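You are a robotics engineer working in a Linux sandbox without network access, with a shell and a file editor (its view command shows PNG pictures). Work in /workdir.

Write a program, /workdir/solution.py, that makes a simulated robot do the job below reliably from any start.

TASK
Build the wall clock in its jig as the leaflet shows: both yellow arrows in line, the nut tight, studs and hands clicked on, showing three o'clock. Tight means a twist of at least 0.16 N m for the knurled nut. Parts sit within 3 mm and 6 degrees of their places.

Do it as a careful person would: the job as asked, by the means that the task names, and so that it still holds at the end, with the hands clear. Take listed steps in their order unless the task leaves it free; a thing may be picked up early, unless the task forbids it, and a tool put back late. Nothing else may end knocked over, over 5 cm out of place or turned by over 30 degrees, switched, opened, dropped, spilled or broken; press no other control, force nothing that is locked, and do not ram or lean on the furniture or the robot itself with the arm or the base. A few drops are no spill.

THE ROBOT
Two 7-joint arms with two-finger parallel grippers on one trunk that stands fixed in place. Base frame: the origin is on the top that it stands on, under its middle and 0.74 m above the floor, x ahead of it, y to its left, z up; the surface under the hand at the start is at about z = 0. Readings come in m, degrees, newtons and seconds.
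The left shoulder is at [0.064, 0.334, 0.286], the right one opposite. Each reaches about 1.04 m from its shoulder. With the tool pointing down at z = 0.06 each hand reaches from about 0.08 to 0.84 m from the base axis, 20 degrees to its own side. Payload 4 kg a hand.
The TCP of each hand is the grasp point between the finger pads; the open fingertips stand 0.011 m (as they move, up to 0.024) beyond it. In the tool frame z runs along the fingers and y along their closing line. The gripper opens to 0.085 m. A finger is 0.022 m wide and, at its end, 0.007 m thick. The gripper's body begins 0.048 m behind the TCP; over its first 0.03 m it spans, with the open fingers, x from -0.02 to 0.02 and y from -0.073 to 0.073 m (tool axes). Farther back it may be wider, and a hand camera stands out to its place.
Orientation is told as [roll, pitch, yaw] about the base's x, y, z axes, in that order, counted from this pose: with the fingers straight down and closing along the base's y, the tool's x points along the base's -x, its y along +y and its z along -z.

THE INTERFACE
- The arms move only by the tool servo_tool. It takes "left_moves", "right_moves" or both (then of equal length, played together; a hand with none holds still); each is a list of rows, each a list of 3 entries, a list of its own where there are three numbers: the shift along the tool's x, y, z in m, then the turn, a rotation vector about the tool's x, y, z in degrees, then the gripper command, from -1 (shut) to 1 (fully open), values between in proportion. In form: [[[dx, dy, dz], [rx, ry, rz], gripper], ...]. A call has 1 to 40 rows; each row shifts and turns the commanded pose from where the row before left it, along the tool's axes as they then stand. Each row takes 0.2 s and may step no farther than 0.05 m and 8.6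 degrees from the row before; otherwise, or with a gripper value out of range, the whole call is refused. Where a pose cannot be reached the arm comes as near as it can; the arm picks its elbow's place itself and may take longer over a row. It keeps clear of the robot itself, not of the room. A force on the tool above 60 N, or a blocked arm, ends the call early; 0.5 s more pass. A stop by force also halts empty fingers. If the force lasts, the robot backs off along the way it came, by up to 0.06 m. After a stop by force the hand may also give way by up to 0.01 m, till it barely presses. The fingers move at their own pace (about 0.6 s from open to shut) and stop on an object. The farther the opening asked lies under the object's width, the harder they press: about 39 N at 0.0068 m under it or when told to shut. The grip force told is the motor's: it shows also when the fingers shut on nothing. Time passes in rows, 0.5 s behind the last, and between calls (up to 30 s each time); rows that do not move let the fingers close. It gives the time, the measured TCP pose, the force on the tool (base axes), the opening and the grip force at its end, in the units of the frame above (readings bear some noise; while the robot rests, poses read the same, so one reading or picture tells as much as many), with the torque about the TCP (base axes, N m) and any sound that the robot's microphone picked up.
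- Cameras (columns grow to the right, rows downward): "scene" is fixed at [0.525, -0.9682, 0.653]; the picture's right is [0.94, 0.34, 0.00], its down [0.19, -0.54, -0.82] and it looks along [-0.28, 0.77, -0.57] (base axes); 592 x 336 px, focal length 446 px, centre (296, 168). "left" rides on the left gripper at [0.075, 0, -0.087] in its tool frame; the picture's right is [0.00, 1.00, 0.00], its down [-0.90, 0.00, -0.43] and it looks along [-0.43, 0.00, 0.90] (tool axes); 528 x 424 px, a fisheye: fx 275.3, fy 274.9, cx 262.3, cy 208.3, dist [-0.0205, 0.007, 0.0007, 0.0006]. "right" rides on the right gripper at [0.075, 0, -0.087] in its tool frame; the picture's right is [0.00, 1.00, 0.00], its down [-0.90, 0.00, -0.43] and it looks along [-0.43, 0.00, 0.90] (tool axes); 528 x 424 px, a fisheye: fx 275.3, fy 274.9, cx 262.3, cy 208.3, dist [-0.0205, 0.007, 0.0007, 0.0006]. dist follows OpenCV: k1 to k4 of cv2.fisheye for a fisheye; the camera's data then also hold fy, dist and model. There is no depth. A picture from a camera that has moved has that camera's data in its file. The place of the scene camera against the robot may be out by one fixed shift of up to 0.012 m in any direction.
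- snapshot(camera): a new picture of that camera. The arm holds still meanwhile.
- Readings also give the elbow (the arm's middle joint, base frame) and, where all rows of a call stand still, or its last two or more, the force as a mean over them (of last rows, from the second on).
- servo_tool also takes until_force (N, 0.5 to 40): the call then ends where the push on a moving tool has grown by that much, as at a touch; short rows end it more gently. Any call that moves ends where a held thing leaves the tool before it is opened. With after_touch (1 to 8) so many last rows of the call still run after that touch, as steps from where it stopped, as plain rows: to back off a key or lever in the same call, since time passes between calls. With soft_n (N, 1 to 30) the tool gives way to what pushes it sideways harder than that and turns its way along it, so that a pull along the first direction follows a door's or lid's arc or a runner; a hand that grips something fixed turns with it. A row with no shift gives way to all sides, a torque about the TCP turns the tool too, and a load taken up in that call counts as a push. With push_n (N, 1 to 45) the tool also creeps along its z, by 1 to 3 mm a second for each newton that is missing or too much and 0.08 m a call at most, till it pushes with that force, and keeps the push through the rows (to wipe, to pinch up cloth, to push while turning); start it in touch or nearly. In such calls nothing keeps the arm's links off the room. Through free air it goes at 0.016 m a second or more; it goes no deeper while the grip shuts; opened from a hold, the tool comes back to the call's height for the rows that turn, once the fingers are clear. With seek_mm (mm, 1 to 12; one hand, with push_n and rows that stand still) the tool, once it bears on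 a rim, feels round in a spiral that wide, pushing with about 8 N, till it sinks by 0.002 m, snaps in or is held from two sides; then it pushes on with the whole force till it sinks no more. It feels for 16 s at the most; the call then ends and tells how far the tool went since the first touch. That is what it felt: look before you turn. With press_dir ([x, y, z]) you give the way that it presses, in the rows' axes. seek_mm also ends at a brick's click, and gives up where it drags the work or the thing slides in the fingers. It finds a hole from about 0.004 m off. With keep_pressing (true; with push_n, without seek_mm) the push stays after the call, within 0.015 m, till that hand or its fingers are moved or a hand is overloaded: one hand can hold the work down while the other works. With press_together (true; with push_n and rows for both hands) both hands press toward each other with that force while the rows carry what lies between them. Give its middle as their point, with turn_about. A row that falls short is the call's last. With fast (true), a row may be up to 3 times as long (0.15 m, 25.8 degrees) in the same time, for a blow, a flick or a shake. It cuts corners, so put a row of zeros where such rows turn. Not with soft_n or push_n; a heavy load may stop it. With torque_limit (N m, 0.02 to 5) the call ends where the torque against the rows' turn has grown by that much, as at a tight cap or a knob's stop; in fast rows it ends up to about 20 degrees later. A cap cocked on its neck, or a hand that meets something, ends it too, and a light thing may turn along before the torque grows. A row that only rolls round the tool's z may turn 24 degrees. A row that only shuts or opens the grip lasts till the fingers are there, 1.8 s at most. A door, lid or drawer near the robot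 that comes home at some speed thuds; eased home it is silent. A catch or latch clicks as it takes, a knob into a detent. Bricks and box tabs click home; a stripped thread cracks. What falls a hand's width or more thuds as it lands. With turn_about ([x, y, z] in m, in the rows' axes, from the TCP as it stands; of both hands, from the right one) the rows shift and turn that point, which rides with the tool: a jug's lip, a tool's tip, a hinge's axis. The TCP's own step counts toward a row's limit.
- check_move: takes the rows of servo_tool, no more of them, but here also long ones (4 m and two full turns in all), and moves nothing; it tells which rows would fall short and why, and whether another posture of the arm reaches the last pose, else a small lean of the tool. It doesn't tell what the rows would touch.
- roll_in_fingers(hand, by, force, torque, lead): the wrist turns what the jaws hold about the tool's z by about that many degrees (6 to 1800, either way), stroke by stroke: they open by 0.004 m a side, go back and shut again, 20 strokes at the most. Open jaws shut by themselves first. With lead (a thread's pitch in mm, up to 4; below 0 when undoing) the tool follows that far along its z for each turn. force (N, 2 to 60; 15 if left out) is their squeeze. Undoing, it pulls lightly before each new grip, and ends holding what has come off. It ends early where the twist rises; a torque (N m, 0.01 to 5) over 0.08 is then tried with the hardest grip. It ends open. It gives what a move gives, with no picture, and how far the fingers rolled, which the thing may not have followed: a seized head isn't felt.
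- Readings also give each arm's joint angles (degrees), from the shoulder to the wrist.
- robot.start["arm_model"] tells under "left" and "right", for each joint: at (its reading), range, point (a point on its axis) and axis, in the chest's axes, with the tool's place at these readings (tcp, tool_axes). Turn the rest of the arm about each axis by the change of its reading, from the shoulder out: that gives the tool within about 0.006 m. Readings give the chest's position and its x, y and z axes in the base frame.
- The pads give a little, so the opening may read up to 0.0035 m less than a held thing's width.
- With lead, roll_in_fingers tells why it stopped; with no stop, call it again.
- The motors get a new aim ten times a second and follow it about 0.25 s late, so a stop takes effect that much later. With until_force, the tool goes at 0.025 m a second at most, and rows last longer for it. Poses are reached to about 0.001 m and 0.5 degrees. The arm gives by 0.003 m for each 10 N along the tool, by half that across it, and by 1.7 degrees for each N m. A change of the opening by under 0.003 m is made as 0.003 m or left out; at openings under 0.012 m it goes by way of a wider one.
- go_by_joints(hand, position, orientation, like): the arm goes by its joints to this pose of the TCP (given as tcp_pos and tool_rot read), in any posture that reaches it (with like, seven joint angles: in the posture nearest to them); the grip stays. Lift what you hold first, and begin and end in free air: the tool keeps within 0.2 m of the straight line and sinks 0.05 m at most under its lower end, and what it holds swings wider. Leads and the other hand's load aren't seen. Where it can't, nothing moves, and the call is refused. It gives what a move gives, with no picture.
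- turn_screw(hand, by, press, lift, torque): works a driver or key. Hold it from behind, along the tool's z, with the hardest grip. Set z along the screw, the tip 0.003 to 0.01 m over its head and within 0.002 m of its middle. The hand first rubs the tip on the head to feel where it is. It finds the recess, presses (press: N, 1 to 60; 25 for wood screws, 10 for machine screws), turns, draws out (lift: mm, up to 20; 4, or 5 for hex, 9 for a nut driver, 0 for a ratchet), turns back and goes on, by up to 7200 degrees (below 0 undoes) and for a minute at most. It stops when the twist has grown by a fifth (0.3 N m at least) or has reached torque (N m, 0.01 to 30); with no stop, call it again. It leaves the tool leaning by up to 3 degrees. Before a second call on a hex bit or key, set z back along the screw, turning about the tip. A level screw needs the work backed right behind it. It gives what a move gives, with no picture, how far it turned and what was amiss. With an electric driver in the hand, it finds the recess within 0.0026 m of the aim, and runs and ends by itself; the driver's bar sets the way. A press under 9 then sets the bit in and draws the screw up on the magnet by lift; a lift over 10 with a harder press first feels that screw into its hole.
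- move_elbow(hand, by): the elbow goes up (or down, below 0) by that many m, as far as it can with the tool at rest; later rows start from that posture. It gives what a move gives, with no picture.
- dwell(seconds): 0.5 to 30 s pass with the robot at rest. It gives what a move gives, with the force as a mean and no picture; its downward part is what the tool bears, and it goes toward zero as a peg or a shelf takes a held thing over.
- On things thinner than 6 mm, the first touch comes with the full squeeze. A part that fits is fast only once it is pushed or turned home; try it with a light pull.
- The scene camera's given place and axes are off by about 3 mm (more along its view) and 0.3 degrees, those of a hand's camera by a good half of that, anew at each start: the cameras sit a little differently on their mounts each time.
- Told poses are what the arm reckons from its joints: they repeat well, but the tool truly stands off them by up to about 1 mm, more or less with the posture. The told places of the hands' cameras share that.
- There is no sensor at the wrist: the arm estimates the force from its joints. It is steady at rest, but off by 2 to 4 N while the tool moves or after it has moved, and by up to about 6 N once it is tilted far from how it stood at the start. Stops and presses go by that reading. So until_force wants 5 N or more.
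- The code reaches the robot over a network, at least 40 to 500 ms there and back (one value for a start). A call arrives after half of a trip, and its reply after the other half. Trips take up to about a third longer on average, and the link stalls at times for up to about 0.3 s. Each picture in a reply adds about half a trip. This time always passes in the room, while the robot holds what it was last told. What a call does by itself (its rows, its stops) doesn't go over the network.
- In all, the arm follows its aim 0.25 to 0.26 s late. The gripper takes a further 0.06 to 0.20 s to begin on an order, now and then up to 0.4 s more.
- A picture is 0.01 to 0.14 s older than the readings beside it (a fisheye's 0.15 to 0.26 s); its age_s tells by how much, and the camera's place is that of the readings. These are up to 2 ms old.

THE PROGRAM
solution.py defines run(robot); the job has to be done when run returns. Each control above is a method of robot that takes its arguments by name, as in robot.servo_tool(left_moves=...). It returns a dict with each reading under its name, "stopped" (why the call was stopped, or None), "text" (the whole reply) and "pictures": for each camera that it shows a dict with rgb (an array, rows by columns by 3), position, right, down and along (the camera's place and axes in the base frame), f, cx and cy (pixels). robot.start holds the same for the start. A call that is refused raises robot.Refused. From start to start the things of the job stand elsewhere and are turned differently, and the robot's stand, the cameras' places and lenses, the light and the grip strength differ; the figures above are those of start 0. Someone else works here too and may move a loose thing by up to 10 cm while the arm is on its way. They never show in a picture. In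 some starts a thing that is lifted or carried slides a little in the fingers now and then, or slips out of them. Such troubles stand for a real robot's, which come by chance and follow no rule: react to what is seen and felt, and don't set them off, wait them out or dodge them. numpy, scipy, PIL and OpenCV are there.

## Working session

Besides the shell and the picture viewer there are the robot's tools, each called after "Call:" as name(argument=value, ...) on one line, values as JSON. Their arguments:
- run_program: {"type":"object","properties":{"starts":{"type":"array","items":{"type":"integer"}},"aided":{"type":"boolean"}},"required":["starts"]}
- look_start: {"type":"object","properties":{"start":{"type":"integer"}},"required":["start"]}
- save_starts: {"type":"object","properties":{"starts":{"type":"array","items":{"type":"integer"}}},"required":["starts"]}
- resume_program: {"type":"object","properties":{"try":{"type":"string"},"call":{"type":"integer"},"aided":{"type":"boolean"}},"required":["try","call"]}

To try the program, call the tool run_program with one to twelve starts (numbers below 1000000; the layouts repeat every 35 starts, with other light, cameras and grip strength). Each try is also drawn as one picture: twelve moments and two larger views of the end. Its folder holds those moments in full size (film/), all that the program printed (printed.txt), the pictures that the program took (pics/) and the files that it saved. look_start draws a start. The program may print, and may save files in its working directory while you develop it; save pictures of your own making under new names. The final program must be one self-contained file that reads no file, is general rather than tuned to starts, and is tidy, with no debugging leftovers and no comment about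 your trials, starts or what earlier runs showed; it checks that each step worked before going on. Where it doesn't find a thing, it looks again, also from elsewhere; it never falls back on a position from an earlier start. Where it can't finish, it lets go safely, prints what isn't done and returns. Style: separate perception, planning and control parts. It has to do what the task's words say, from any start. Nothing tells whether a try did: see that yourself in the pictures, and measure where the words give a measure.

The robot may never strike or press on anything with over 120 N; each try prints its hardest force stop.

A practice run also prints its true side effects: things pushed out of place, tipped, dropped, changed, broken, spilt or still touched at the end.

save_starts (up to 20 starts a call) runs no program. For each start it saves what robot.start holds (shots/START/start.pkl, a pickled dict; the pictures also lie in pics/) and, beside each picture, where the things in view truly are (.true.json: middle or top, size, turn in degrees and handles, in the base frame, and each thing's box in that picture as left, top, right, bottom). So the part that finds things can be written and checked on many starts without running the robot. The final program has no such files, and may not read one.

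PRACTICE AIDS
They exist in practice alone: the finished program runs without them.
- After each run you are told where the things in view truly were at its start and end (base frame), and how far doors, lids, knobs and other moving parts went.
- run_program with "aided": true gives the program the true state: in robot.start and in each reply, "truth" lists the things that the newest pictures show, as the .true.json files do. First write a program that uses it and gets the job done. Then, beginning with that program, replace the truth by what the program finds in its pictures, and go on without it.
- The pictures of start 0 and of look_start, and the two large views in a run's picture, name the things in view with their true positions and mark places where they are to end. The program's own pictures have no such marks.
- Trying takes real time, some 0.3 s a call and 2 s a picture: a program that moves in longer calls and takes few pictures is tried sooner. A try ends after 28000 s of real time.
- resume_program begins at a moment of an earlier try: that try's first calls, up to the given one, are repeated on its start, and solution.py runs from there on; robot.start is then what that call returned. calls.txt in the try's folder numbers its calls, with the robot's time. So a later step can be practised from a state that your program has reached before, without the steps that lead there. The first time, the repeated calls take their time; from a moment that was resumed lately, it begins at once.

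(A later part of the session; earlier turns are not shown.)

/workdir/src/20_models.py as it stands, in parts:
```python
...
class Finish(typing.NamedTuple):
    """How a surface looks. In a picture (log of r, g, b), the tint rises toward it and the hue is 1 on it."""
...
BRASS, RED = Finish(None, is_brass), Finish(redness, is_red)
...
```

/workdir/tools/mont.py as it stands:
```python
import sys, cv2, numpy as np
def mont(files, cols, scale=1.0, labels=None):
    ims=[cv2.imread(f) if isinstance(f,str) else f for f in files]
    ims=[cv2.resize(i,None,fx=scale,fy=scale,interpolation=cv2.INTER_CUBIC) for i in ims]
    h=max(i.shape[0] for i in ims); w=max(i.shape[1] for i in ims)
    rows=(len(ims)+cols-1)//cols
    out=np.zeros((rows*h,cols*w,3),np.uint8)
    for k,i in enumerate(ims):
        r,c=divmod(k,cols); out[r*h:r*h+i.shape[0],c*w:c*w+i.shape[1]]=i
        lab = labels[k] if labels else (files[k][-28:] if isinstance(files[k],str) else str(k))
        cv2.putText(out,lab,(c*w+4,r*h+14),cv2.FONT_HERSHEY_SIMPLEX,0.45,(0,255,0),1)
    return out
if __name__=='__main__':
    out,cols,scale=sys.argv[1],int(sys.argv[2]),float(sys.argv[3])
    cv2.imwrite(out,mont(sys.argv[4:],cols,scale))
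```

```bash
cd /workdir; cat src/82_search* src/90_job*
```

```text
# ======================================================================================
# Control: looking about
# ======================================================================================

class Finder:
    """Takes the cameras to wherever the scene isn't known well enough."""

    OVERVIEWS = [(0.25, 0.0, 0.4), (0.3, 0.2, 0.4), (0.3, -0.2, 0.4), (0.4, 0.0, 0.42)]
    FROM_HIGH, FROM_NEAR = (0.34, 0.30, 0.38), (0.18, 0.21, 0.25)
    BENCH_RADIUS = 0.56
    JIG_NOOKS = [(75, 32), (20, 62), (-35, 62), (-62, 0), (-35, -62), (20, -62), (75, -32)]

    def __init__(self, crew):
        self.crew, self.scene = crew, crew.scene
        self.unseen_fixtures = [(RACK, 0.012, 0.75), (TRAY, 0.008, 0.55)]
        self.inspected, self.in_vain = [], collections.defaultdict(list)

    def find_jig(self):
        """Finds the jig and the leaflet from high up, and calibrates both cameras on the jig."""
        crew, scene = self.crew, self.scene
        for arm in crew.arms():
            if arm.pose.p[2] < 0.34:
                arm.glide(arm.pose.raised(0.36 - arm.pose.p[2]))
        for place in self.OVERVIEWS:
            try:
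                arm, posture, _ = crew.easiest(lambda _: [[Pose(place, tool_down(side))] for side in (180, 150, 210)])
                crew.go(arm, posture)
            except Setback:
                continue
            view = crew.look(arm)
            jig = find_fixture(view, JIG, POCKET_FLOOR * MM, TRUNK)
            leaflet = find_leaflet(view, jig.pose)
            if jig.score > 0.45 and leaflet.score > 0.6:
                scene.furnish(jig.pose, leaflet.pose)
                first, second = (crew.calibrate(arm) for arm in crew.arms())
                scene.furnish(first.toward(second, 0.5), leaflet.pose)
                return True
        raise NotFound("the jig and the leaflet aren't in sight")

    def take_inventory(self):
        """Finds the other fixtures and as many of the parts as show; the rest is searched for when its turn comes."""
        survey = Survey(self.scene, self.scene.jig.p, self.BENCH_RADIUS)
        while (self.unseen_fixtures or self.scene.missing(DISC_KIND)) and self._widen(survey):
            self._note_fixtures(survey.views[-1])
            self._note_disc(survey.views[-1])
        for kind in SMALL_KINDS:
            self._comb(kind, survey)
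        return True

    def look_into_nooks(self, kinds, spared=0):
        """Inspects the jig's plate, where parts show badly, while more than so many of some kind are missing."""
        for nook in self.JIG_NOOKS:
            if any(self.scene.missing(kind) > spared for kind in kinds):
                with contextlib.suppress(Setback):
                    self.inspect(self.scene.jig.apply(np.r_[nook, 12] * MM), lenient=True)

    def _widen(self, survey):
        """Adds a picture to a survey; tells whether there was anything left to see."""
        while (aim := survey.next_aim()) is not None:
            try:
                survey.views += self.crew.look_at(aim, self.FROM_HIGH, spin=survey.spin)
                return True
            except Setback:
                continue
        return False

    def _note_fixtures(self, view):
        for entry in list(self.unseen_fixtures):
            shape, level, least_score = entry
            fit = find_fixture(view, shape, level, self.scene.room[1:] + self.scene.supports())
            if fit.score > least_score:
                self.scene.fixtures.append((shape, fit.pose))
                self.unseen_fixtures.remove(entry)

    def _note_disc(self, view):
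        if self.scene.missing(DISC_KIND):
            fit = find_disc(view, self.scene.room[1:])
            if fit.score > DISC_KIND.least_score:
                self._inspect_disc(fit.pose)

    def _inspect_disc(self, rough):
        scene = self.scene
        scene.loose = [part for part in scene.loose if part.kind is not DISC_KIND]
        fit = measure_disc(self._close_pictures(rough.p + Z * DISC_THICKNESS * MM, 0.07), rough, scene.room[1:])
        if fit.score > DISC_KIND.least_score:
            scene.loose.append(Part(DISC_KIND, fit.pose))
            raised = fit.pose.p[2] > 0.03 and apart(fit.pose.p, scene.jig.p) > JIG_SHADOW
            if raised and all(shape is not PEDESTAL for shape, _ in scene.fixtures):
                scene.fixtures.append((PEDESTAL, Pose(fit.pose.p * [1.0, 1.0, 0.0])))

    def _close_pictures(self, place, farther=0.0):
        """Two pictures of a place, from another side if it has been looked at over and over."""
        visits = sum(apart(place, other) < 0.02 for other in self.inspected)
        self.inspected.append(place)
        distances, spin = np.add(self.FROM_NEAR, farther), 100.0 * max(0, visits - 1)
        try:
            return self.crew.look_at(place, distances, 0.12, spin=spin)
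        except Setback:
            return self.crew.look_at(place, distances, 0.06, spin=spin)

    def inspect(self, place, hints=(), lenient=False):
        """Brings what is known round a place up to date."""
        self.scene.take_stock(self._close_pictures(place), place, 0.05, hints, lenient)

    def _comb(self, kind, survey, spared=0):
        """Inspects a survey's likely spots until no more than so many parts of a kind are missing."""
        misses = 0
        while self.scene.missing(kind) > spared and misses < 6:
            sighting = survey.best_sighting(kind, self.in_vain[kind])
            if sighting.trust < 0.45 + 0.05 * misses and self._widen(survey):
                continue
            if sighting.trust < 0.17:
                return
            before = self.scene.missing(kind)
            survey.checked[kind].append(sighting.middle)
            with contextlib.suppress(Setback):
                self.inspect(sighting.middle, [sighting])
            if self.scene.missing(kind) >= before:
                misses += 1
                self.in_vain[kind].append(sighting.middle)

    def _search(self, kind, place, spared):
        """Looks for a part round a place, then on the whole bench, then once more from other sides."""
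        bench = self.scene.jig.p, self.BENCH_RADIUS
        for area in ((place, 0.2), bench, (*bench, 120.0)):
            survey = Survey(self.scene, *area)
            if kind is DISC_KIND:
                while self.scene.missing(kind) and self._widen(survey):
                    self._note_disc(survey.views[-1])
            else:
                self._comb(kind, survey, spared)
                if area is bench:
                    self.look_into_nooks([kind], spared)

    def refresh(self):
        """Measures the parts that may have moved, and searches for those that have gone."""
        for part in [part for part in self.scene.loose if not part.measured]:
            if part not in self.scene.loose:
                continue
            known, missing = len(self.scene.lying(part.kind)), self.scene.missing(part.kind)
            if part.kind is DISC_KIND:
                self._inspect_disc(part.pose)
            else:
                self.inspect(part.middle, [part])
                self.scene.loose = [other for other in self.scene.loose if other is not part]
            if len(self.scene.lying(part.kind)) < known:
                self._search(part.kind, part.middle, missing)

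    def parts(self, kind):
        """The loose parts of a kind, freshly measured where need be; there is at least one."""
        self.refresh()
        if not self.scene.lying(kind):
            self._search(kind, self.scene.jig.p, self.scene.wanted(kind) - 1)
        if not self.scene.lying(kind):
            raise NotFound(f"no {kind.name} is in sight")
        return self.scene.lying(kind)


# ======================================================================================
# The job
# ======================================================================================

class Job:
    """The leaflet's steps, each one tried until it has been seen or felt to work."""

    def __init__(self, robot):
        self.scene = Scene()
        self.crew = Crew(Rig(robot), self.scene)
        self.finder, self.handler = Finder(self.crew), Handler(self.crew)
        self.todo, self.unsure = leaflet_steps(self.scene), []

    def _persist(self, move, *arguments, tries=16):
        """Repeats a move until it tells that its step is done, getting clear after each setback; tells whether it is."""
        troubled = False
        while tries > 0:
            try:
                if troubled:
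                    self.handler.recover()
                    troubled = False
                if move(*arguments):
                    return True
                tries -= 1
            except Setback as setback:
                print(f"Setback: {setback}.")
                tries, troubled = tries - setback.weight, True
        with contextlib.suppress(Setback):
            self.handler.recover()
        return False

    def _carry(self, errands, arms=None):
        """Does the first errand that a hand can do; tells whether there was one."""
        transfer = self.handler.planner.transfer(errands, arms)
        if transfer is not None:
            self.handler.carry_out(transfer)
        return transfer is not None

    def _put_in(self, parts, seat):
        """Takes one of some parts to a seat; the nut by the right hand if can be, which also tightens it."""
        errands = [(part, seat) for part in parts]
        return (seat.kind is NUT_KIND and self._carry(errands, [self.crew.right])) or self._carry(errands)

    def _set_aside(self, parts):
        """Moves one of some parts to a freer spot, if possible one that gets nearer to upright by that."""
        errands = [(part, rest) for part in parts for rest in ways_to_rest(self.scene, part)]
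        return self._carry(sorted(errands, key=lambda errand: errand[1].tilt is None))

    def _shove(self, parts):
        return any(map(self.handler.shove, parts))

    def _take_a_way(self, ways, part):
        """Takes the first way that is open, beginning further down the list the more a part was tried in vain."""
        first = self.scene.failures_at(part) // 2 % len(ways)
        return any(way(*arguments) for way, *arguments in ways[first:] + ways[:first])

    def _clear_jig(self):
        """Takes one stray part from where the disc would cover it; tells whether none is left that can be moved."""
        self.finder.refresh()
        strays = [part for part in self.scene.loose if part.kind not in (MOVEMENT_KIND, DISC_KIND)
                  and apart(part.middle, self.scene.jig.p) < JIG_SHADOW]
        return not strays or not self._take_a_way([(self._set_aside, strays), (self._shove, strays)], strays[0])

    def _install(self, seat):
        """Makes one move toward filling a seat; tells whether it is filled."""
        parts, built = self.finder.parts(seat.kind), len(self.scene.built)
        seated = next(filter(seat.bears, parts), None)
        neighbours = [part for part in self.scene.loose
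                      if part.kind is not DISC_KIND and 0 < apart(part.middle, parts[0].middle) < 0.07]
        detours = [(way, some) for some in ((neighbours, parts) if seat.kind is STEEL_KIND else (parts, neighbours))
                   for way in (self._set_aside, self._shove)]
        if seat.kind is DISC_KIND:
            DiscCarrier(self.crew).carry(parts[0], seat)
        elif seated is not None:
            self.handler.finish(seat, seated)
        elif not self._take_a_way([(self._put_in, parts, seat), *detours], parts[0]):
            parts[0].measured = False
            raise Setback(f"no hand gets at the {seat.kind.name}")
        return len(self.scene.built) > built

    def build(self):
        """Goes through the leaflet's steps for as long as they work out."""
        if not (self._persist(self.finder.find_jig) and self._persist(self.finder.take_inventory)):
            return
        for seat in list(self.todo):
            if seat.kind in (MOVEMENT_KIND, DISC_KIND):
                self.finder.look_into_nooks(SMALL_KINDS)
                self._persist(self._clear_jig)
            if not self._persist(self._install, seat):
                return
            self.todo.remove(seat)
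            if seat.kind in HAND_KINDS and not self._persist(self.handler.set_hand, seat, tries=3):
                self.unsure.append(f"setting the {seat.name}")

    def withdraw(self):
        """Sets down what the hands hold and takes them clear of the work."""
        for step in (self.handler.recover, *(functools.partial(self.crew.park, arm) for arm in self.crew.arms())):
            try:
                step()
            except Setback as setback:
                print(f"Setback: {setback}.")


def run(robot):
    job = Job(robot)
    job.build()
    job.withdraw()
    undone = job.unsure + [seat.name for seat in job.todo]
    print(f"Not done: {', '.join(undone)}." if undone else "The clock is built.")
```

```bash
cd /workdir; cat src/65_grasps*
```

```text
# ======================================================================================
# Planning: grasps and places
# ======================================================================================

STAND_OFF = 0.045
LIFT = 0.05
SHOVE = 0.018
PAD_CLEARANCE = 0.8 * MM
MAX_LEAN, MAX_INCLINE = 63.0, 46.0
TOPPLING = 55
JIG_SHADOW = 0.12


class Grip:
    """A way to hold a part: closing lines, the width along them, and a patch for the pads to cover (mm).

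    Play is how much narrower the part may get by turning as the pads close, and slack how much less or more than
    its width the opening may read. With no least cover, only the pads' corners hold the part.
    """

    def __init__(self, lines, width, patch, least_cover, squeeze=99.0, cost=0.0, play=0.0, slack=(2.2, 2.2)):
        self.lines, self.width, self.patch = lines, width * MM, np.array(patch) * MM
        self.least_cover, self.clench, self.cost = least_cover, max(0.0, width - squeeze) * MM, cost
        self.centre, self.play = self.patch.mean(0), play * MM
        self.readings = (width - play - slack[0]) * MM, (width + slack[1]) * MM


def along_axis(low, high):
    return np.linspace(low * Z, high * Z, 19)


def across_axis(radius, height):
    return [np.r_[spot, height] for share in (0.5, 1.0) for spot in circle(radius * share, sides=10)]


def skew_grips(shape):
    """Grips at a slant to a stud's axis, which are good only for fetching it out of a nook."""
    head, _, height = shape.high / MM
    for angle in (15, 30, 45, 60, 75, 105, 120, 135, 150, 165):
        line = turn(X, angle) @ Y
        extent = shape.vertices() @ line / MM
        shift = line * ((extent.min() + extent.max()) / 2 - line[2] * height / 2)
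        yield Grip([line, -line], np.ptp(extent), across_axis(1.5, height / 2) + shift, 0.95,
                   cost=4.0 - 2 * abs(angle - 90) / 90, play=np.ptp(extent) - min(2 * head, END_GRIP.width / MM) + 0.1)


def blade_grip(width):
    """A grip on the edges of a clock hand's blade, which is good only for fetching it out of a nook."""
    return Grip([Y, -Y], width, along_axis(-3, 1.5) + 21 * X, 0.6, cost=2.0, play=3.0)


AROUND = [direction(angle) for angle in range(0, 360, 15)]
END_GRIP = Grip([Z, -Z], 15.5, across_axis(2.2, 1.25), 0.95, cost=1.0)
HUB_GRIPS = [Grip([direction(angle) for angle in (90, 270, 75, 105, 255, 285)], 14.0, along_axis(1, 7), 0.55,
                  slack=(2.2, 1.0)),
             Grip([Z, -Z], 7.0, across_axis(6, 3.5), 0.3, cost=0.5)]
GRIPS = {MOVEMENT_KIND: [Grip(AROUND[::6], 55.6, along_axis(8, 16), 0.75, squeeze=18)],
         RUBBER_KIND: [Grip(AROUND, 26.0, along_axis(-3, 2), 0.3, squeeze=3, slack=(4.0, 2.2)),
                       Grip(AROUND, 26.0, along_axis(0, 2), None, squeeze=6, cost=4.0, slack=(7.0, 2.2))],
         STEEL_KIND: [Grip(AROUND, 22.8, along_axis(-3.6, 1.6), 0.3, squeeze=3),
                      Grip(AROUND, 22.8, along_axis(0, 1.6), None, squeeze=4.5, cost=4.0, slack=(3.0, 2.2))],
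         NUT_KIND: [Grip(AROUND, 23.2, along_axis(1.5, 7), 0.6, squeeze=3)],
         GOLD_KIND: [Grip(AROUND, 17.6, along_axis(0, 9), 0.4), END_GRIP, *skew_grips(GOLD_STUD)],
         WHITE_KIND: [Grip(AROUND, 11.8, along_axis(0, 9), 0.4), END_GRIP, *skew_grips(WHITE_STUD)],
         HOUR_KIND: [*HUB_GRIPS, blade_grip(11.0)], MINUTE_KIND: [*HUB_GRIPS, blade_grip(7.5)]}


class Grasp:
    """The tool's pose in a part's frame, and the room (m) that each open pad leaves."""

    def __init__(self, grip, tool, spare):
        self.grip, self.tool, self.spare = grip, tool, spare
        self.opening = grip.width + 2 * spare
        self.probes = hand_probes(self.opening, 0.8 if spare > 1.9 * MM else 0.0, round((spare + grip.play / 2) / MM, 1))

    @property
    def slant(self):
        return angle_between(-self.tool.axis, Z)

    def pad_corners(self):
        """The corners of the open fingertips, in the part's frame."""
        return self.tool.apply([[x * PAD_HALF_WIDTH, side * (self.opening / 2 + y), fingertip(self.grip.width)]
                                for x in (-1, 1) for side in (-1, 1) for y in (0.0, 7.2 * MM)])


def backed(tool, distance):
    return tool.shifted(-tool.axis * distance)


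def tidy_pose(kind, pose):
    """The same pose of a round part with its y axis level, and of a washer with its upper face as z."""
    if kind in WASHER_KINDS and pose.tilt > 90:
        pose = kind.turned_over(pose)
    return Pose(pose.p, turn(Z, heading(pose.axis)) @ turn(Y, pose.tilt)) if kind.spins else pose


class Load:
    """A part in a hand, with its pose in the tool frame."""

    def __init__(self, kind, grasp, pose):
        """The pads have centred the part and squared it to their closing line."""
        self.kind, self.grasp = kind, grasp
        centre = pose.apply(grasp.grip.centre)
        self.place(pose.turned(shortest_turn(pose.R @ grasp.tool.R[:, 1], Y), centre).shifted(-centre[1] * Y))

    def place(self, pose):
        self.pose, self.grasp = pose, Grasp(self.grasp.grip, pose.inverse(), self.grasp.spare)


class Seat:
    """A part's place in the clock: on the jig for the movement, else on the movement or the disc.

    In mm from the seat: the pads stay above floor, and below catch a part can no longer miss its way.
    The tool slants by no more than slant.
    """

    tilt = 0
    LIMITS = {MOVEMENT_KIND: (8.5, 2.5, 15), DISC_KIND: (0.0, 0.0, 0), RUBBER_KIND: (-7.0, 16.0, 60),
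              STEEL_KIND: (-7.0, 6.0, 60), NUT_KIND: (1.0, 9.0, 3), GOLD_KIND: (2.0, 4.0, 15),
              WHITE_KIND: (2.0, 4.0, 15), HOUR_KIND: (1.0, 9.0, 15), MINUTE_KIND: (1.0, 4.0, 15)}

    def __init__(self, scene, kind, offset, yaw=0.0, name=None):
        self.scene, self.kind, self.name = scene, kind, name or kind.name
        self.offset = Pose.level(np.array(offset) * MM, yaw)
        floor, catch, self.slant = self.LIMITS[kind]
        self.floor, self.catch = floor * MM, catch * MM
        self.on_shaft = kind is not MOVEMENT_KIND and kind not in STUD_KINDS

    @property
    def pose(self):
        if self.kind is MOVEMENT_KIND:
            return self.scene.jig @ self.offset
        pose = Pose(Z * DISC_LEVEL * MM, self.scene.jig.R) if self.kind is DISC_KIND else self.scene.base.pose @ self.offset
        return Pose([*self.scene.shaft.p[:2], pose.p[2]], pose.R) if self.on_shaft else pose

    @property
    def clearance(self):
        """How high over the seat the held part begins to feel its way down."""
        if self.on_shaft:
            return (SHAFT_TOP + 3) * MM - self.pose.p[2]
        return 0.012 if self.kind is MOVEMENT_KIND else 0.009

    @property
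    def hover(self):
        """How high over the seat the held part is looked at."""
        return self.clearance + 0.012 if self.on_shaft else 0.035

    def lean(self, axes):
        """How far the tool leans here if it holds the part with these axes; None if it can't."""
        slant = angle_between(-axes[:, 2], Z)
        return slant if slant <= self.slant else None

    def suits(self, grasp):
        """Whether a part can still be put in that has shifted in the fingers."""
        return grasp.slant < self.slant + 6 and grasp.pad_corners()[:, 2].min() > self.floor - 2.5 * MM

    def bears(self, part):
        """Whether a loose part stands on the seat, or over it, so that it only has to be driven home."""
        return (self.kind is not MOVEMENT_KIND and apart(part.pose.p, self.pose.p) < 3.5 * MM
                and self.kind.turn_between(part.pose, self.pose) < (15 if self.kind.spins else 40)
                and (self.kind.spins or part.pose.tilt < 15))

    def drop(self, grasp):
        """How far above the seat the part is let go, so that the pads stay clear."""
        return max(0.0, PAD_CLEARANCE - grasp.pad_corners()[:, 2].min())

    def tools(self, grasp):
        spins = range(0, 360, 20) if self.kind.spins else [0]
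        return [[(self.pose @ Pose.level(np.zeros(3), spin) @ grasp.tool).raised(self.drop(grasp)) for spin in spins]]


def leaflet_steps(scene):
    """The seats in the order in which the leaflet fills them."""
    hours = sorted(HOUR_SPOTS, key=lambda hour: (hour % 3 > 0, hour % 12))
    studs = [Seat(scene, WHITE_KIND if hour % 3 else GOLD_KIND, HOUR_SPOTS[hour] + Z * DISC_THICKNESS,
                  name=f"stud at {hour}") for hour in hours]
    return [Seat(scene, MOVEMENT_KIND, Z * POCKET_FLOOR), Seat(scene, RUBBER_KIND, Z * MOVEMENT_HEIGHT),
            Seat(scene, DISC_KIND, Z * 0), Seat(scene, STEEL_KIND, Z * DISC_THICKNESS), Seat(scene, NUT_KIND, Z * 15.3),
            *studs, Seat(scene, HOUR_KIND, Z * 24.4, yaw=-90.0), Seat(scene, MINUTE_KIND, Z * 32.2)]


class Rest:
    """Free spots where a part may be left with a given tilt; with None, as it lies now.

    They are on the table, but for the washers, which are hard to take off a flat top.
    """

    hover = 0.035

    def __init__(self, scene, part, tilt):
        self.scene, self.part, self.tilt = scene, part, tilt
        self.now_up = part.pose.R[2]
        self.floor = part.kind.shape.low[2] if tilt == 0 else -1.0

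    def spots(self):
        scene, here = self.scene, self.part.middle * [1.0, 1.0, 0.0]
        if self.part.kind in WASHER_KINDS:
            return [spot for shape, pose in scene.fixtures if shape is TRAY for spot in pose.apply(RAIL_SPOTS)]
        standing = [pose.apply(shape.vertices()) for shape, pose in scene.fixtures + TRUNK]
        standing += [part.middle[None] for part in scene.loose if part.pose.p[2] < 0.02]
        standing += [scene.leaflet.apply([[0.0, side * 0.15, 0.0] for side in (-1, 1)])]
        table = cv2.convexHull(np.vstack(standing)[:, :2].astype(np.float32))
        ticks = np.arange(-0.45, 0.45, 0.02)
        spots = np.stack(np.meshgrid(ticks, ticks, [0.0]), -1).reshape(-1, 3) + scene.jig.p
        spots = spots[[cv2.pointPolygonTest(table, tuple(spot[:2]), False) > 0 for spot in spots]]
        stays = self.tilt is not None and self.part.pose.tilt - self.tilt > 20 and self.part.middle[2] < 0.02
        spots = np.vstack([here, spots]) if stays else spots[apart(spots, here) > 0.04]
        room = np.min([shape.distance(pose.local(spots + Z * height)) for height in (0.005, 0.055)
                       for shape, pose in scene.bodies(but=self.part)[1:]], 0) - self.part.kind.radius
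        free = (room > 0.008) & (apart(spots, scene.jig.p) > JIG_SHADOW + 0.03) & (spots[:, 0] > 0.1)
        cost = apart(spots, here) + 0.5 * apart(spots, scene.jig.p) + 15 * np.maximum(0.0, 0.03 - room)
        cost += 0.06 * sum(apart(spots, spot) < 0.04 for spot in scene.last_stops[-6:]) * (self.tilt is None)
        chosen = []
        for spot in spots[free][np.argsort(cost[free])]:
            if len(chosen) < 8 and all(apart(spot, other) > 0.06 for other in chosen):
                chosen.append(spot)
        return chosen

    def _up(self, axes):
        """The direction in the part's frame that is to point up; a clock hand's blade is kept level."""
        if self.tilt is None:
            return self.now_up
        hinge = np.cross(Z, -axes[:, 2]) * (X if self.part.kind in HAND_KINDS else 1.0)
        return turn(hinge + 1e-9 * X, self.tilt) @ Z

    def lean(self, axes):
        up = self._up(axes)
        lean = angle_between(up, -axes[:, 2])
        return lean if lean <= MAX_LEAN and abs(angle_between(up, axes[:, 1]) - 90) <= MAX_INCLINE else None

    def tools(self, grasp):
        kind, up = self.part.kind, self._up(grasp.tool.R)
        lowest = min((kind.shape.vertices() @ up).min(), (grasp.pad_corners() @ up).min() - 1.5 * MM)
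        pose = Pose(np.zeros(3), shortest_turn(up, Z))
        pose = pose.shifted(-pose.apply(kind.middle) * [1.0, 1.0, 0.0] - Z * lowest)
        return [[Pose.level(spot, spin) @ pose @ grasp.tool for spin in range(0, 360, 20)] for spot in self.spots]


def ways_to_rest(scene, part):
    """How a part can be brought nearer to standing free and upright, the best way first."""
    tilts = [0, 90] if part.kind in STUD_KINDS else [0, TOPPLING, 90]
    return [Rest(scene, part, tilt) for tilt in [*(t for t in tilts if t == 0 or t < part.pose.tilt - 20), None]]


class Transfer(typing.NamedTuple):
    """Which arm takes a part with which grasp, from which posture, by what way out, and to what goal."""
    part: Part
    grasp: Grasp
    way_out: np.ndarray
    goal: typing.Union[Seat, Rest]
    arm: "Arm"
    posture: np.ndarray
    cost: float


class Stroke(typing.NamedTuple):
    """Where the tool is set, how it then moves, its opening, and how far (m) it presses down meanwhile."""
    start: Pose
    way: np.ndarray
    opening: float = 0.0
    press: float = 0.0


class GraspPlanner:
    """Chooses how a part is taken, so that it can be put where it is to go."""

    SIDES, DEPTHS = np.meshgrid(np.arange(-12, 12.1, 0.5) * MM, np.arange(-3, 8.1, 0.25) * MM)
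    USUAL_LEANS, FURTHER_LEANS = (0, 12, 31, 45, 58), (6, 18, 24, 35, 40, 51, 62)

    def __init__(self, crew):
        self.crew, self.scene = crew, crew.scene
        self.failed = []

    def _stigma(self, tool):
        """What it costs to try much the same grasp as one that failed."""
        return 1.5 * sum(tool.gap(other)[0] < 0.012 and tool.gap(other)[1] < 25 for other in self.failed)

    @staticmethod
    def _tool_axes(pose, line, leans):
        """The ways (in the part's frame) in which the tool may stand with its pads closing along a line."""
        up = pose.R[2]
        if abs(angle_between(up, line) - 90) > MAX_INCLINE:
            return []
        down = unit(line * (line @ up) - up)
        approaches = [turn(line, signed) @ down for lean in leans for signed in sorted({lean, -lean}, reverse=True)]
        if abs(line[2]) < 0.01 and pose.tilt < 55 and 0 in leans:
            approaches = [-Z, *(approach for approach in approaches if angle_between(approach, -Z) > 6)]
        return [np.array([np.cross(line, approach), line, approach]).T for approach in approaches]

    def _place_pads(self, pose, grip, axes, floor, spare):
        """Tool poses that cover enough of a patch with the fingertips above both floors, each with its cost.

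        The first covers it best; the others keep the pads as far to either side, or as high, as will do.
        """
        sides, depths = self.SIDES.ravel(), self.DEPTHS.ravel()
        patch = (grip.patch - grip.centre) @ axes
        beside = np.abs(patch[:, :1] - sides) < PAD_HALF_WIDTH - 2 * MM
        cover, sure_cover = ((beside & (patch[:, 2:] < depths - slack)).mean(0) for slack in (0.0, 1.2 * MM))
        tips = grip.centre + np.outer(sides, axes[:, 0]) + np.outer(depths, axes[:, 2])
        half_span = grip.width / 2 + spare + 7.2 * MM
        ground = self.scene.ground(pose.apply(grip.centre + np.outer([-1, 1], axes[:, 1]) * (half_span - 6 * MM))).max()

        def lowest(up):
            return tips @ up - abs(axes[:, 0] @ up) * PAD_HALF_WIDTH - abs(axes[:, 1] @ up) * half_span

        free = (lowest(Z) >= floor - 1e-6) & (lowest(pose.R[2]) + pose.p[2] >= ground + PAD_CLEARANCE - 1e-6)
        chosen = {}
        for toll, merit, good in ((0.0, cover - 3 * depths, free & (cover >= grip.least_cover)),
                                  (0.6, -20 * depths, free & (sure_cover >= grip.least_cover))):
            for aside in np.array([0.0, 7.5, -7.5, 4.0, -4.0]) * MM if good.any() else ():
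                best = np.argmax(np.where(good, merit - (40 if aside or toll else 4) * np.abs(sides - aside), -9.0))
                if all(abs(sides[best] - sides[other]) > 2.5 * MM or depths[other] - depths[best] > 1.2 * MM
                       for other in chosen):
                    chosen[best] = 2 * (1 - cover[best]) + toll + bool(chosen)
        return [(cost, Pose(tips[best] - axes[:, 2] * fingertip(grip.width), axes)) for best, cost in chosen.items()]

    @staticmethod
    def _place_corners(grip, axes):
        """The tool's pose, if it leans enough, in which the pads' lower corners stand beside a flat washer's middle."""
        tip = Z * PAD_CLEARANCE + axes[:, 0] * np.sign(axes[2, 0]) * PAD_HALF_WIDTH
        return [(0.0, Pose(tip - axes[:, 2] * fingertip(grip.width), axes))] if abs(axes[2, 0]) > 0.7 else []

    def _grasps(self, part, goal, spare, leans=USUAL_LEANS):
        """Grasps that suit a part and its goal, each with how awkward it is."""
        up = part.pose.R[2]
        for grip in (grip for grip in GRIPS[part.kind] if not grip.play or goal.tilt is None):
            for axes in (axes for line in grip.lines for axes in self._tool_axes(part.pose, line, leans)):
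                lean = goal.lean(axes)
                if lean is None:
                    continue
                sight = angle_between(axes @ MOUNT.axis, -up)
                angles = np.array([angle_between(axes[:, 2], -up) / 55, lean / (25 if isinstance(goal, Seat) else 55),
                                   (angle_between(axes[:, 1], up) - 90) / 20, max(0.0, sight - 45) / 30])
                for cost, tool in (self._place_pads(part.pose, grip, axes, goal.floor, spare) if grip.least_cover
                                   else self._place_corners(grip, axes)):
                    yield grip.cost + angles @ angles + cost, Grasp(grip, tool, spare)

    @staticmethod
    def _way_out(mover, part, grasp):
        """The shift that takes a gripped part away: straight up, or back along the tool from under something."""
        tool, points = part.pose @ grasp.tool, part.pose.apply(part.kind.shape.vertices())
        overhangs = TRUNK + [body for body in mover.bodies if body[0] is DISC]
        for way, obstacles in ((Z, overhangs), (-tool.axis, mover.bodies[1:])):
            if all(mover.hand_fits(tool.shifted(shift), 0.0, grasp.probes) and not touches(points + shift, obstacles, -MM)
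                   for shift in np.outer([0.02, 0.035, LIFT], way)):
                return way * LIFT
        return None

    def approach(self, mover, part, grasp):
        """The posture from which a grasp can be made and the part taken away without touching anything; or None."""
        tool = part.pose @ grasp.tool
        if not all(mover.hand_fits(backed(tool, back * MM), 0.0, grasp.probes) for back in (0, 1.5, 8, 18, 30, 45)):
            return None
        way_out = self._way_out(mover, part, grasp)
        return None if way_out is None else mover.posture_for(backed(tool, STAND_OFF), [tool, tool.shifted(way_out)])

    def can_go_on(self, part):
        """Whether a hand could take a part as it lies and bring it nearer to its seat."""
        part.pose = tidy_pose(part.kind, part.pose)
        goal = Seat(self.scene, part.kind, Z * 0) if part.pose.tilt < 20 else ways_to_rest(self.scene, part)[-2]
        movers = [self.crew.planner(arm) for arm in self.crew.arms()]
        approaches = ((mover, grasp, self.approach(mover, part, grasp))
                      for _, grasp in self._grasps(part, goal, 6 * MM) for mover in movers)
        return any(isinstance(goal, Seat) or any(self.landings(mover, goal, grasp, posture))
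                   for mover, grasp, posture in approaches if posture is not None)

    @staticmethod
    def landings(mover, goal, grasp, joints, useful=lambda tool: True):
        """Ways from a posture to a goal, easy ones first: the cost, the posture above it and the tool's pose."""
        start = mover.chain.forward(joints)[0]
        for rank, tools in enumerate(goal.tools(grasp)):
            options = []
            for tool in sorted(tools, key=lambda tool: start.gap(tool)[1]):
                above = tool.raised(goal.hover)
                if len(options) < 3 and all(mover.hand_fits(pose, 0.0, grasp.probes)
                                            for pose in (tool, backed(tool, 0.02).raised(0.015), above)):
                    posture = mover.posture_for(above, [tool])
                    if posture is not None and useful(tool):
                        options.append((mover.chain.effort(joints, posture) + 0.05 * rank, posture, tool))
            yield from sorted(options, key=lambda option: option[0])

    def _best(self, part, goal, arms, leans):
        options = [(cost + toll + self._stigma(part.pose @ grasp.tool), grasp)
                   for spare, toll in ((6 * MM, 0.0), (3.5 * MM, 0.6), (2 * MM, 1.6), (1.5 * MM, 4.0))
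                   for cost, grasp in self._grasps(part, goal, spare, leans)]
        best = None
        for arm in arms:
            mover, tried = self.crew.planner(arm, but=part), collections.Counter()
            for cost, grasp in sorted(options, key=lambda o: o[0] + arm.pose.gap(part.pose @ o[1].tool)[1] / 600):
                axes = grasp.tool.R.round(2).tobytes()
                if len(tried) == 12 or tried[axes] == 2 or (best and cost + self.crew.toll(arm) + 0.15 > best.cost):
                    continue
                posture = self.approach(mover, part, grasp)
                if posture is None:
                    continue
                tried[axes] += 1
                landing = next(self.landings(mover, goal, grasp, posture), None)
                cost += self.crew.effort(arm, posture) + (landing[0] if landing else np.inf)
                if cost < (best.cost if best else np.inf):
                    best = Transfer(part, grasp, self._way_out(mover, part, grasp), goal, arm, posture, cost)
        return best

    def transfer(self, errands, arms=None):
        """The easiest transfer for the first errand (a part and a goal) that allows one; None if none does."""
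        for leans, (part, goal) in itertools.product((self.USUAL_LEANS, self.FURTHER_LEANS), errands):
            part.pose = tidy_pose(part.kind, part.pose)
            transfer = self._best(part, goal, arms or self.crew.arms(), leans)
            if transfer is not None:
                return transfer
        return None

    def _slides(self, part, target):
        """The level directions in which a part can slide, those that lead to more room first."""
        points = part.pose.apply(part.kind.shape.points) + Z * 1.5 * MM
        others = self.scene.bodies(but=part)[1:]

        def inside(probes):
            return np.min([shape.distance(pose.local(probes)) for shape, pose in others], 0) < -0.7 * MM

        points = points[~inside(points)]
        free = [way for way in AROUND if not any(inside(points + way * SHOVE * share).any() for share in (0.25, 0.6, 1))]
        around = target + np.vstack([np.array(AROUND) * far + Z * up for far in (0.012, 0.024) for up in (0.003, 0.02)])
        return sorted(free, key=lambda way: inside(around + way * SHOVE).sum())

    @staticmethod
    def _pushes(part, target, way):
        """Strokes that push a part along a way: with shut fingers, then with one finger of an open hand."""
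        for (opening, finger), lean, depth, aside, spin in itertools.product(
                ((0.0, 0.0), (0.05, 0.0286), (0.05, -0.0286)), (0, 20, -20, 40, -40), (4, 1.5, -1), (0, 6, -6),
                (0, 90, 180, 270)):
            axes, probes = tool_down(heading(way) + spin, lean), hand_probes(opening, 1.0)
            tool = Pose(target + np.cross(Z, way) * aside * MM + axes @ [0.0, finger, -fingertip(opening)], axes)
            tool = tool.raised(target[2] - depth * MM - tool.apply(probes)[:, 2].min())
            while touches(tool.apply(probes), [part.body], 1.5 * MM):
                tool = tool.shifted(-way * 2 * MM)
            pushing = tool.shifted(way * 5 * MM).apply(probes)
            if touches(pushing[pushing[:, 2] < target[2] + 2.5 * MM], [part.body]):
                yield Stroke(tool, way * (SHOVE + 3 * MM), opening)

    def _rolls(self, part, target, way):
        """Strokes with which shut fingertips, set on a lying stud, roll it along a way at half their pace."""
        if part.kind not in STUD_KINDS or abs(part.pose.tilt - 90) > 25 or abs(way @ part.pose.axis) > 0.65:
            return
        top = target + Z * (part.kind.shape.high[0] + fingertip(0.0))
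        spins = [heading(way) + spin for spin in (0, 180)] + [self.scene.jig.yaw + spin for spin in (0, 90, 180, 270)]
        crest = top + np.outer([-3, 0, 3], part.pose.axis) * MM
        for behind, aside, spin in itertools.product((7, 4, 1, -2, -4), (0, 3, -3, 6, -6, 9, -9), spins):
            tool = Pose(top + (np.cross(Z, way) * aside - way * behind) * MM, tool_down(spin))
            under = [(np.abs(tool.local(crest - way * step * MM)[:, :2]) < [10 * MM, 6.5 * MM]).all(1).any()
                     for step in range(20)]
            if all(under[:4]):
                yield Stroke(tool, way * 2 * (np.cumprod(under).sum() - 1) * MM, press=1 * MM)

    def stroke(self, part):
        """A way to move a part into more room without holding it: the arm, its posture and the stroke; or None."""
        target = part.pose.apply(GRIPS[part.kind][0].centre)
        movers = [(arm, self.crew.planner(arm, but=part)) for arm in self.crew.arms()]
        for way, strokes in itertools.product(self._slides(part, target), (self._pushes, self._rolls)):
            for stroke in strokes(part, target, way):
                path = [stroke.start.raised(STAND_OFF), stroke.start, stroke.start.shifted(stroke.way)]
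                probes = hand_probes(stroke.opening, 0.8)
                if self._stigma(stroke.start) or not movers[0][1].hand_passes(path[1:], 0.0, probes):
                    continue
                for arm, mover in movers:
                    posture = mover.posture_for(path[0], path[1:]) if mover.hand_passes(path, 0.0, probes) else None
                    if posture is not None:
                        return arm, posture, stroke
        return None


class Straddle:
    """Two half open hands that straddle the disc's rim from opposite sides; the leader's camera rides inward."""

    OPENING = 0.06
    TOUCH = np.sqrt((DISC_RADIUS * MM) ** 2 - (OPENING / 2) ** 2) + PAD_HALF_WIDTH
    WIDE, BESIDE, TIGHT, HIGH = 0.03, 0.008, -0.007, 0.06
    CARRY = 0.105

    def __init__(self, leader, follower, side):
        self.arms, self.side = (leader, follower), side
        self.postures, self.cost = None, 0.0

    def tools(self, disc, gap):
        """Both tools' poses at a gap from the rim."""
        axes, height = tool_down(self.side + 180), Z * (1 * MM + fingertip(self.OPENING))
        return [disc @ Pose(sense * direction(self.side) * (self.TOUCH + gap) + height, axes) for sense in (1, -1)]

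    def check(self, crew, disc, target):
        """Whether both arms can take the disc and carry it to the target; notes their first postures."""
        def at(pose, height):
            return pose.raised(height - pose.p[2])

        stops = [(disc.pose.raised(self.HIGH), self.WIDE), (disc.pose, self.BESIDE), (at(disc.pose, self.CARRY), 0.0),
                 (at(target, self.CARRY), 0.0), (target.raised(-0.002), self.TIGHT), (target, self.BESIDE)]
        paths = list(zip(*(self.tools(pose, gap) for pose, gap in stops)))
        movers = [Mover(arm.chain, crew.scene.bodies(but=disc), hand_probes(self.OPENING, 1.5)) for arm in self.arms]
        if not all(mover.hand_fits(tool) for mover, path in zip(movers, paths) for tool in path):
            return False
        self.postures = [mover.posture_for(path[0], path[1:]) for mover, path in zip(movers, paths)]
        if any(posture is None for posture in self.postures):
            return False
        ends = [arm.chain.follow(posture, path[1:])[-1] for arm, posture, path in zip(self.arms, self.postures, paths)]
        self.cost = sum(arm.chain.strain(joints) for pair in (self.postures, ends) for arm, joints in zip(self.arms, pair))
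        return not any(touches(self.arms[0].chain.limbs(first)[1], self.arms[1].chain.bodies(second)[:3], 0.075)
                       for first, second in (self.postures, ends))


def plan_straddle(crew, disc, target):
    """The easiest way to carry the disc to its target, turning it as far toward the target's yaw as can be."""
    swing = wrap(target.yaw - disc.pose.yaw)
    for most in (90, 60, 30, 0):
        goal = Pose.level(target.p, disc.pose.yaw + np.clip(swing, -most, most))
        options = [Straddle(*arms, side) for arms in (crew.arms(), crew.arms()[::-1]) for side in range(0, 360, 10)]
        options = [option for option in options if option.check(crew, disc, goal)]
        if options:
            return min(options, key=lambda option: option.cost), goal
    return None, None
```

```bash
cd /workdir; cat /tmp/ge.py; cat /tmp/gs.py; cat /tmp/gf.py; cat tools/dev.py
```

```text
exec(open('/workdir/tools/dev.py').read())
cases=pickle.load(open('/tmp/gold_cases.pkl','rb'))
def y1(c): return 0.4*(c[...,0]-c[...,2])
def y2(c): return 0.4*(c[...,0]-c[...,2])+0.5*ramp(c[...,1],-0.15,0.03)
def y3(c): return 0.3*(c[...,0]+c[...,1])/2*1.3-0.3*c[...,2]
def h2(c): return np.maximum(is_brass(c),ramp(c@[1.,0,-1.]-cv2.blur((c@[1.,0,-1.]).astype(np.float32),(41,41)),0.3,0.6)*ramp(c@[-1.,2,-1.],0.0,0.2))
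F={'old':BRASS,'y1':Finish(y1,is_brass),'y2':Finish(y2,is_brass),'y2h':Finish(y2,h2)}
exec(open('/tmp/gf.py').read())
res=[]; rng=np.random.default_rng(0)
for i,(r,names,c,tilt,yaw) in list(enumerate(cases))[int(sys.argv[1])::2]:
    sc=state(r,int(names[0][1:])); vs=[recview(r,n) for n in names]; look=CloseLook(vs,sc.supports()); row={}
    rough=Pose(c+rng.normal(0,0.002,3)-GOLD_KIND.middle)
    for k,f in F.items():
        K=GOLD_KIND; K.finish=f; g=look.recognise(K,rough,vs[0].camera.p)
        row[k]=(g.score,g.pose.tilt,np.linalg.norm(g.pose.apply(K.middle)-c)*1000,g.pose.p,g.pose.R)
    res.append((i,row))
pickle.dump(res,open(f'/tmp/ge{sys.argv[1]}.pkl','wb'))
import pickle,numpy as np
cases=pickle.load(open('/tmp/gold_cases.pkl','rb')); res=sorted(pickle.load(open('/tmp/ge0.pkl','rb'))+pickle.load(open('/tmp/ge1.pkl','rb')),key=lambda r:r[0])
ks=list(res[0][1])
for k in ks:
    s=np.array([r[k][0] for _,r in res]); bad=np.array([abs(r[k][1]-cases[i][3])>20 for i,r in res]); d=np.array([r[k][2] for _,r in res])
    print(k,'pct',np.round(np.percentile(s,[5,10,25,50,75]),2),'wrong tilt',bad.sum(),'of which >0.27',(bad&(s>0.27)).sum(),'d',np.round(np.percentile(d[~bad&(s>0.2)],[50,90]),1))
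for i,r in res:
    if any(v[0]<0.3 or abs(v[1]-cases[i][3])>20 for v in r.values()): print(i,cases[i][0][-3:],cases[i][1][0],'z%.0f t%d'%(cases[i][2][2]*1000,cases[i][3]),' | '.join('%.2f %3.0f'%r[k][:2] for k in ks))

import glob, pickle, sys, json, time
for f in sorted(glob.glob('/workdir/src/[1-6]*.py')): exec(compile(open(f).read(),f,'exec'))
sys.path.insert(0,'/workdir/tools')
from mont import mont
np.set_printoptions(suppress=True,linewidth=160)
def load(run,name): return pickle.load(open(f'/workdir/runs/{run}/{name}.pkl','rb'))
def start(s): return pickle.load(open(f'/workdir/shots/{s}/start.pkl','rb'))
M0=Pose(MOUNT.p+np.array([-0.72,-0.41,-0.6])*MM, MOUNT.R@turn([0.27,-0.146,-0.04],0.31).T)
def oldview(run,name,mount=None):
    d=load(run,name); h=d['cam']
    T=Pose(d[h+'_tcp_pos'],Rotation.from_euler('xyz',d[h+'_tool_rot'],degrees=True).as_matrix()@DOWN)
    v=View(d['pic'],T@(mount or M0),T,d[h+'_width']); v.raw=d['pic']['rgb']; return v
def show(view,items=(),ctr=None,n=40,k=6,gamma=0.8,edges=True):
    """crop round 3D point ctr with outlines of (shape,pose)"""
    im=(getattr(view,'raw',None)/255. if hasattr(view,'raw') else view.rgb)[...,::-1]
    im=(255*np.clip(im/max(0.4,np.percentile(im,99.5)),0,1)**gamma).astype(np.uint8)
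    if ctr is None: x0=y0=0
    else:
        u=view.project(np.asarray(ctr,float)); x0,y0=int(np.clip(u[0],0,im.shape[1]))-n,int(np.clip(u[1],0,im.shape[0]))-n
        im=cv2.copyMakeBorder(im,n,n,n,n,0)[y0+n:y0+3*n,x0+n:x0+3*n]
    im=cv2.resize(im,None,fx=k,fy=k,interpolation=cv2.INTER_CUBIC)
    for it in items:
        e=Edges(view,it[0],it[1],1.5,tint=it[2] if len(it)>2 else None)
        if len(e.points)==0: continue
        for p,a in zip(e.pixels,e.agreement()):
            q=(p-(x0,y0)+0.5)*k-0.5
            cv2.circle(im,(int(round(q[0])),int(round(q[1]))),1 if k>=2 else 0,(0,255,0) if a>0.4 else (255,0,255),-1)
    return im
def tri(views,pix):
    A=np.zeros((3,3)); b=np.zeros(3)
    for v,u in zip(views,pix):
        d=v.ray(np.array(u,float)); M=np.eye(3)-np.outer(d,d); A+=M; b+=M@v.camera.p
    return np.linalg.solve(A,b)
def measure(make,x0,views,sig=None,reaches=(4,3,2,1.5,1.5,1.5),tint=None):
    """make(x)->list of (shape,pose); fits parameters x by edges (sample counts must not change for small steps)"""
    x=np.array(x0,float); sig=np.full(len(x),3.0) if sig is None else np.array(sig,float)
    for reach in reaches:
        H=np.diag(sig**-2.0); g=-(x-x0)/sig**2; base=make(x); alt=[make(x+np.eye(len(x))[i]*1e-4) for i in range(len(x))]
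        for j,(sh,po) in enumerate(base):
            W=po.apply(sh.points); dW=np.array([(a[j][1].apply(a[j][0].points)-W)/1e-4 if len(a[j][0].points)==len(W) else W*0 for a in alt])
            for v in views:
                e=Edges(v,sh,po,reach,[b for i,b in enumerate(base) if i!=j],tint)
                if not len(e.points): continue
                idx=np.argmin(((e.points[:,None]-W[None])**2).sum(-1),1)
                J=np.einsum('pnk,nk->np',dW[:,idx],e.gradient); w=e.weights(0.6*reach)
                H+=J.T@(J*w[:,None]); g+=J.T@(w*e.offsets)
        x+=np.linalg.solve(H,g)
    return x
def labview(run,name):
    d=load(run,name); v=View(d['pic'],Pose(*d['cam']),Pose(*d['tool']),d['opening']); v.raw=d['pic']['rgb']; return v
def recview(run,name):
    d=load(run,name); pic=dict(d['pic']); pic['rgb']=cv2.imdecode(pic.pop('png'),-1)
    v=View(pic,Pose(*d['cam']),Pose(*d['tool']),d['opening']); v.raw=pic['rgb']; v.truth=d['truth']; v.name=name; v.hand=d['hand']; return v
def state(run,call=None):
    fs=sorted(glob.glob(f'/workdir/runs/{run}/state*.pkl'))
    if call is not None: fs=[f for f in fs if int(f[-8:-4])<=call] or fs[:1]
    d=pickle.load(open(fs[-1],'rb')); G=globals(); sc=Scene(); sc.furnish(Pose(*d['jig']),Pose(*d['leaflet']))
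    sc.fixtures=[(G[n],Pose(*p)) for n,p in d['fixtures']]; sc.loose=[Part(G[n],Pose(*p),t,m) for n,p,t,m in d['loose']]; sc.built=[Part(G[n],Pose(*p)) for n,p in d['built']]
    sc.saved=d; return sc
def tr(view,name=''):
    t=view.truth or []; t=t.get('things',t) if isinstance(t,dict) else t
    return [x for x in t if name in x['name']]
def grid(ims,cols,path='/workdir/v/a.png'):
    h=max(i.shape[0] for i in ims); w=max(i.shape[1] for i in ims); rows=(len(ims)+cols-1)//cols; out=np.zeros((rows*h,cols*w,3),np.uint8)
    for n,i in enumerate(ims): out[n//cols*h:n//cols*h+i.shape[0],n%cols*w:n%cols*w+i.shape[1]]=i
    cv2.imwrite(path,out)
def label(im,t): cv2.putText(im,t,(4,14),0,0.45,(0,255,255),1); return im
TN={'clock movement':MOVEMENT_KIND,'rubber washer':RUBBER_KIND,'steel washer':STEEL_KIND,'knurled nut':NUT_KIND,'gold hour stud':GOLD_KIND,'white hour stud':WHITE_KIND,'hour hand':HOUR_KIND,'minute hand':MINUTE_KIND}
def stocks(run):
    import re; out=[]
    for l in open(f'/workdir/runs/{run}/log.txt'):
        m=re.match(r"> stock (\[.*?\]) at \[(.*?)\]",l)
        if m: out.append((eval(m[1]),np.array(m[2].split(),float)*MM))
    return out
def crew_of(run,call):
    """a Crew standing as it did at the checkpoint before a call (for planning only)"""
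    G=globals()
    if 'Crew' not in G:
        for f in sorted(glob.glob('/workdir/src/[7-9]*.py')): exec(compile(open(f).read(),f,'exec'),G)
    sc=state(run,call); st=dict(start(int(run.split('start')[1])%35))
    class R: start=st
    cr=Crew(Rig(R),sc)
    import re; qs=dict(zip('lr',sc.saved['joints']))
    for l in open(f'/workdir/runs/{run}/log.txt'):
        m=re.match(r'  #(\d+) ',l)
        if m and sc.saved['call']<int(m[1])<=call:
            for h,w,q in re.findall(r' ([lr]) n=\d+ .*?w=([\d.]+) .*?q=\[(.*?)\]',l): qs[h]=np.array(q.split(),float); cr.rig.readings[{'l':'left','r':'right'}[h]+'_width']=float(w)
    for a,q,m in zip((cr.left,cr.right),qs.values(),sc.saved['mounts']):
        T=a.chain.forward(q)[0]; a.mount=Pose(*m)
        cr.rig.readings.update({a.hand+'_joint angles':q,a.hand+'_tcp_pos':T.p,a.hand+'_tool_rot':Rotation.from_matrix(T.R@DOWN).as_euler('xyz',degrees=True)})
        if a.hand in sc.saved['parked']: cr.parked.add(a)
        if a.hand==sc.saved['active']: cr.active=a
    return cr
def who(points,bodies,radius=0):
    names={id(v):k for k,v in globals().items() if isinstance(v,Shape)}
    return [names.get(id(b[0]),n) for n,b in enumerate(bodies) if touches(points,[b],radius)]
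def why(cr,part,goal,spare=0.006,n=8):
    pl=GraspPlanner(cr); part.pose=tidy_pose(part.kind,part.pose); gs=sorted(pl._grasps(part,goal,spare),key=lambda g:g[0]); print(len(gs),'grasps')
    for arm in cr.arms():
        m=cr.planner(arm,but=part); res=collections.Counter()
        for c,g in gs:
            T=part.pose@g.tool; hit=set().union(*[who(p.apply(g.probes),m.bodies+[m.column]) for p in (T,backed(T,.02),backed(T,.045),T.raised(LIFT))])
            if hit: res['hand '+str(hit)]+=1; continue
            qs=list(arm.chain.postures(backed(T,STAND_OFF)))
            if not qs: res['no posture']+=1; continue
            q=m.posture_for(backed(T,STAND_OFF),[T,T.raised(LIFT)])
            if q is None: res['links '+str(who(arm.chain.limbs(qs[0])[1],m.bodies,m.LINK_RADIUS+.008))]+=1; continue
            res['ok' if any(pl.landings(m,goal,g,q)) else 'no landing']+=1
        print(arm.hand,res.most_common(n),'bodies',len(m.bodies))
def escape(cr,arm,q=None):
    m=cr.mover(arm); q=arm.joints if q is None else q; T,l=arm.chain.limbs(q)
    print(arm.hand,np.round(q),'at',np.round(T.p*1000),'lean %.0f'%angle_between(T.axis,-Z),'links',who(l,m.bodies,m.LINK_RADIUS),who(l,m.bodies,m.LINK_RADIUS+.008),'hand',who(T.apply(m.probes),m.bodies+[m.column]),who(T.apply(m.probes),m.bodies+[m.column],0.008))
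    for h in (0.02,0.05,0.1,0.2,0.3):
        t=arm.chain.follow(q,[T.raised(h)])
        if t is None: print('   up',h,'no follow'); break
        T2,l2=arm.chain.limbs(t[-1]); print('   up',h,who(l2,m.bodies,m.LINK_RADIUS),who(T2.apply(m.probes),m.bodies+[m.column],0.008))
```

```bash
cd /workdir; cat > /tmp/gf.py <<'E'
F={'old':BRASS,'h2':Finish(None,h2)}
E
export OMP_NUM_THREADS=1; (python3 /tmp/ge.py 0 & python3 /tmp/ge.py 1; wait); python3 /tmp/gs.py
```

```text
old pct [0.2  0.3  0.49 0.63 0.69] wrong tilt 8 of which >0.27 3 d [0.9 2.2]
h2 pct [0.26 0.37 0.52 0.64 0.7 ] wrong tilt 6 of which >0.27 2 d [0.9 2.3]
16 194 v0113 z7 t44 0.25  45 | 0.42  45
44 207 v0080 z8 t0 0.36  45 | 0.40  45
46 207 v0498 z74 t72 0.32  45 | 0.37  45
56 209 v0161 z14 t0 0.00   0 | 0.46   0
57 209 v0439 z8 t0 0.21   0 | 0.48   0
95 241 v0204 z13 t44 0.29  45 | 0.30  45
96 241 v0215 z13 t45 0.23 161 | 0.25 161
99 218 v0191 z15 t90 0.20  90 | 0.24  90
100 218 v0206 z15 t90 0.13 180 | 0.16 159
101 218 v0273 z15 t90 0.14 146 | 0.17  90
102 218 v0279 z15 t90 0.00   0 | 0.25  34
103 218 v0426 z15 t90 0.00   0 | 0.00   0
104 218 v0432 z15 t90 0.28  45 | 0.35  90
```

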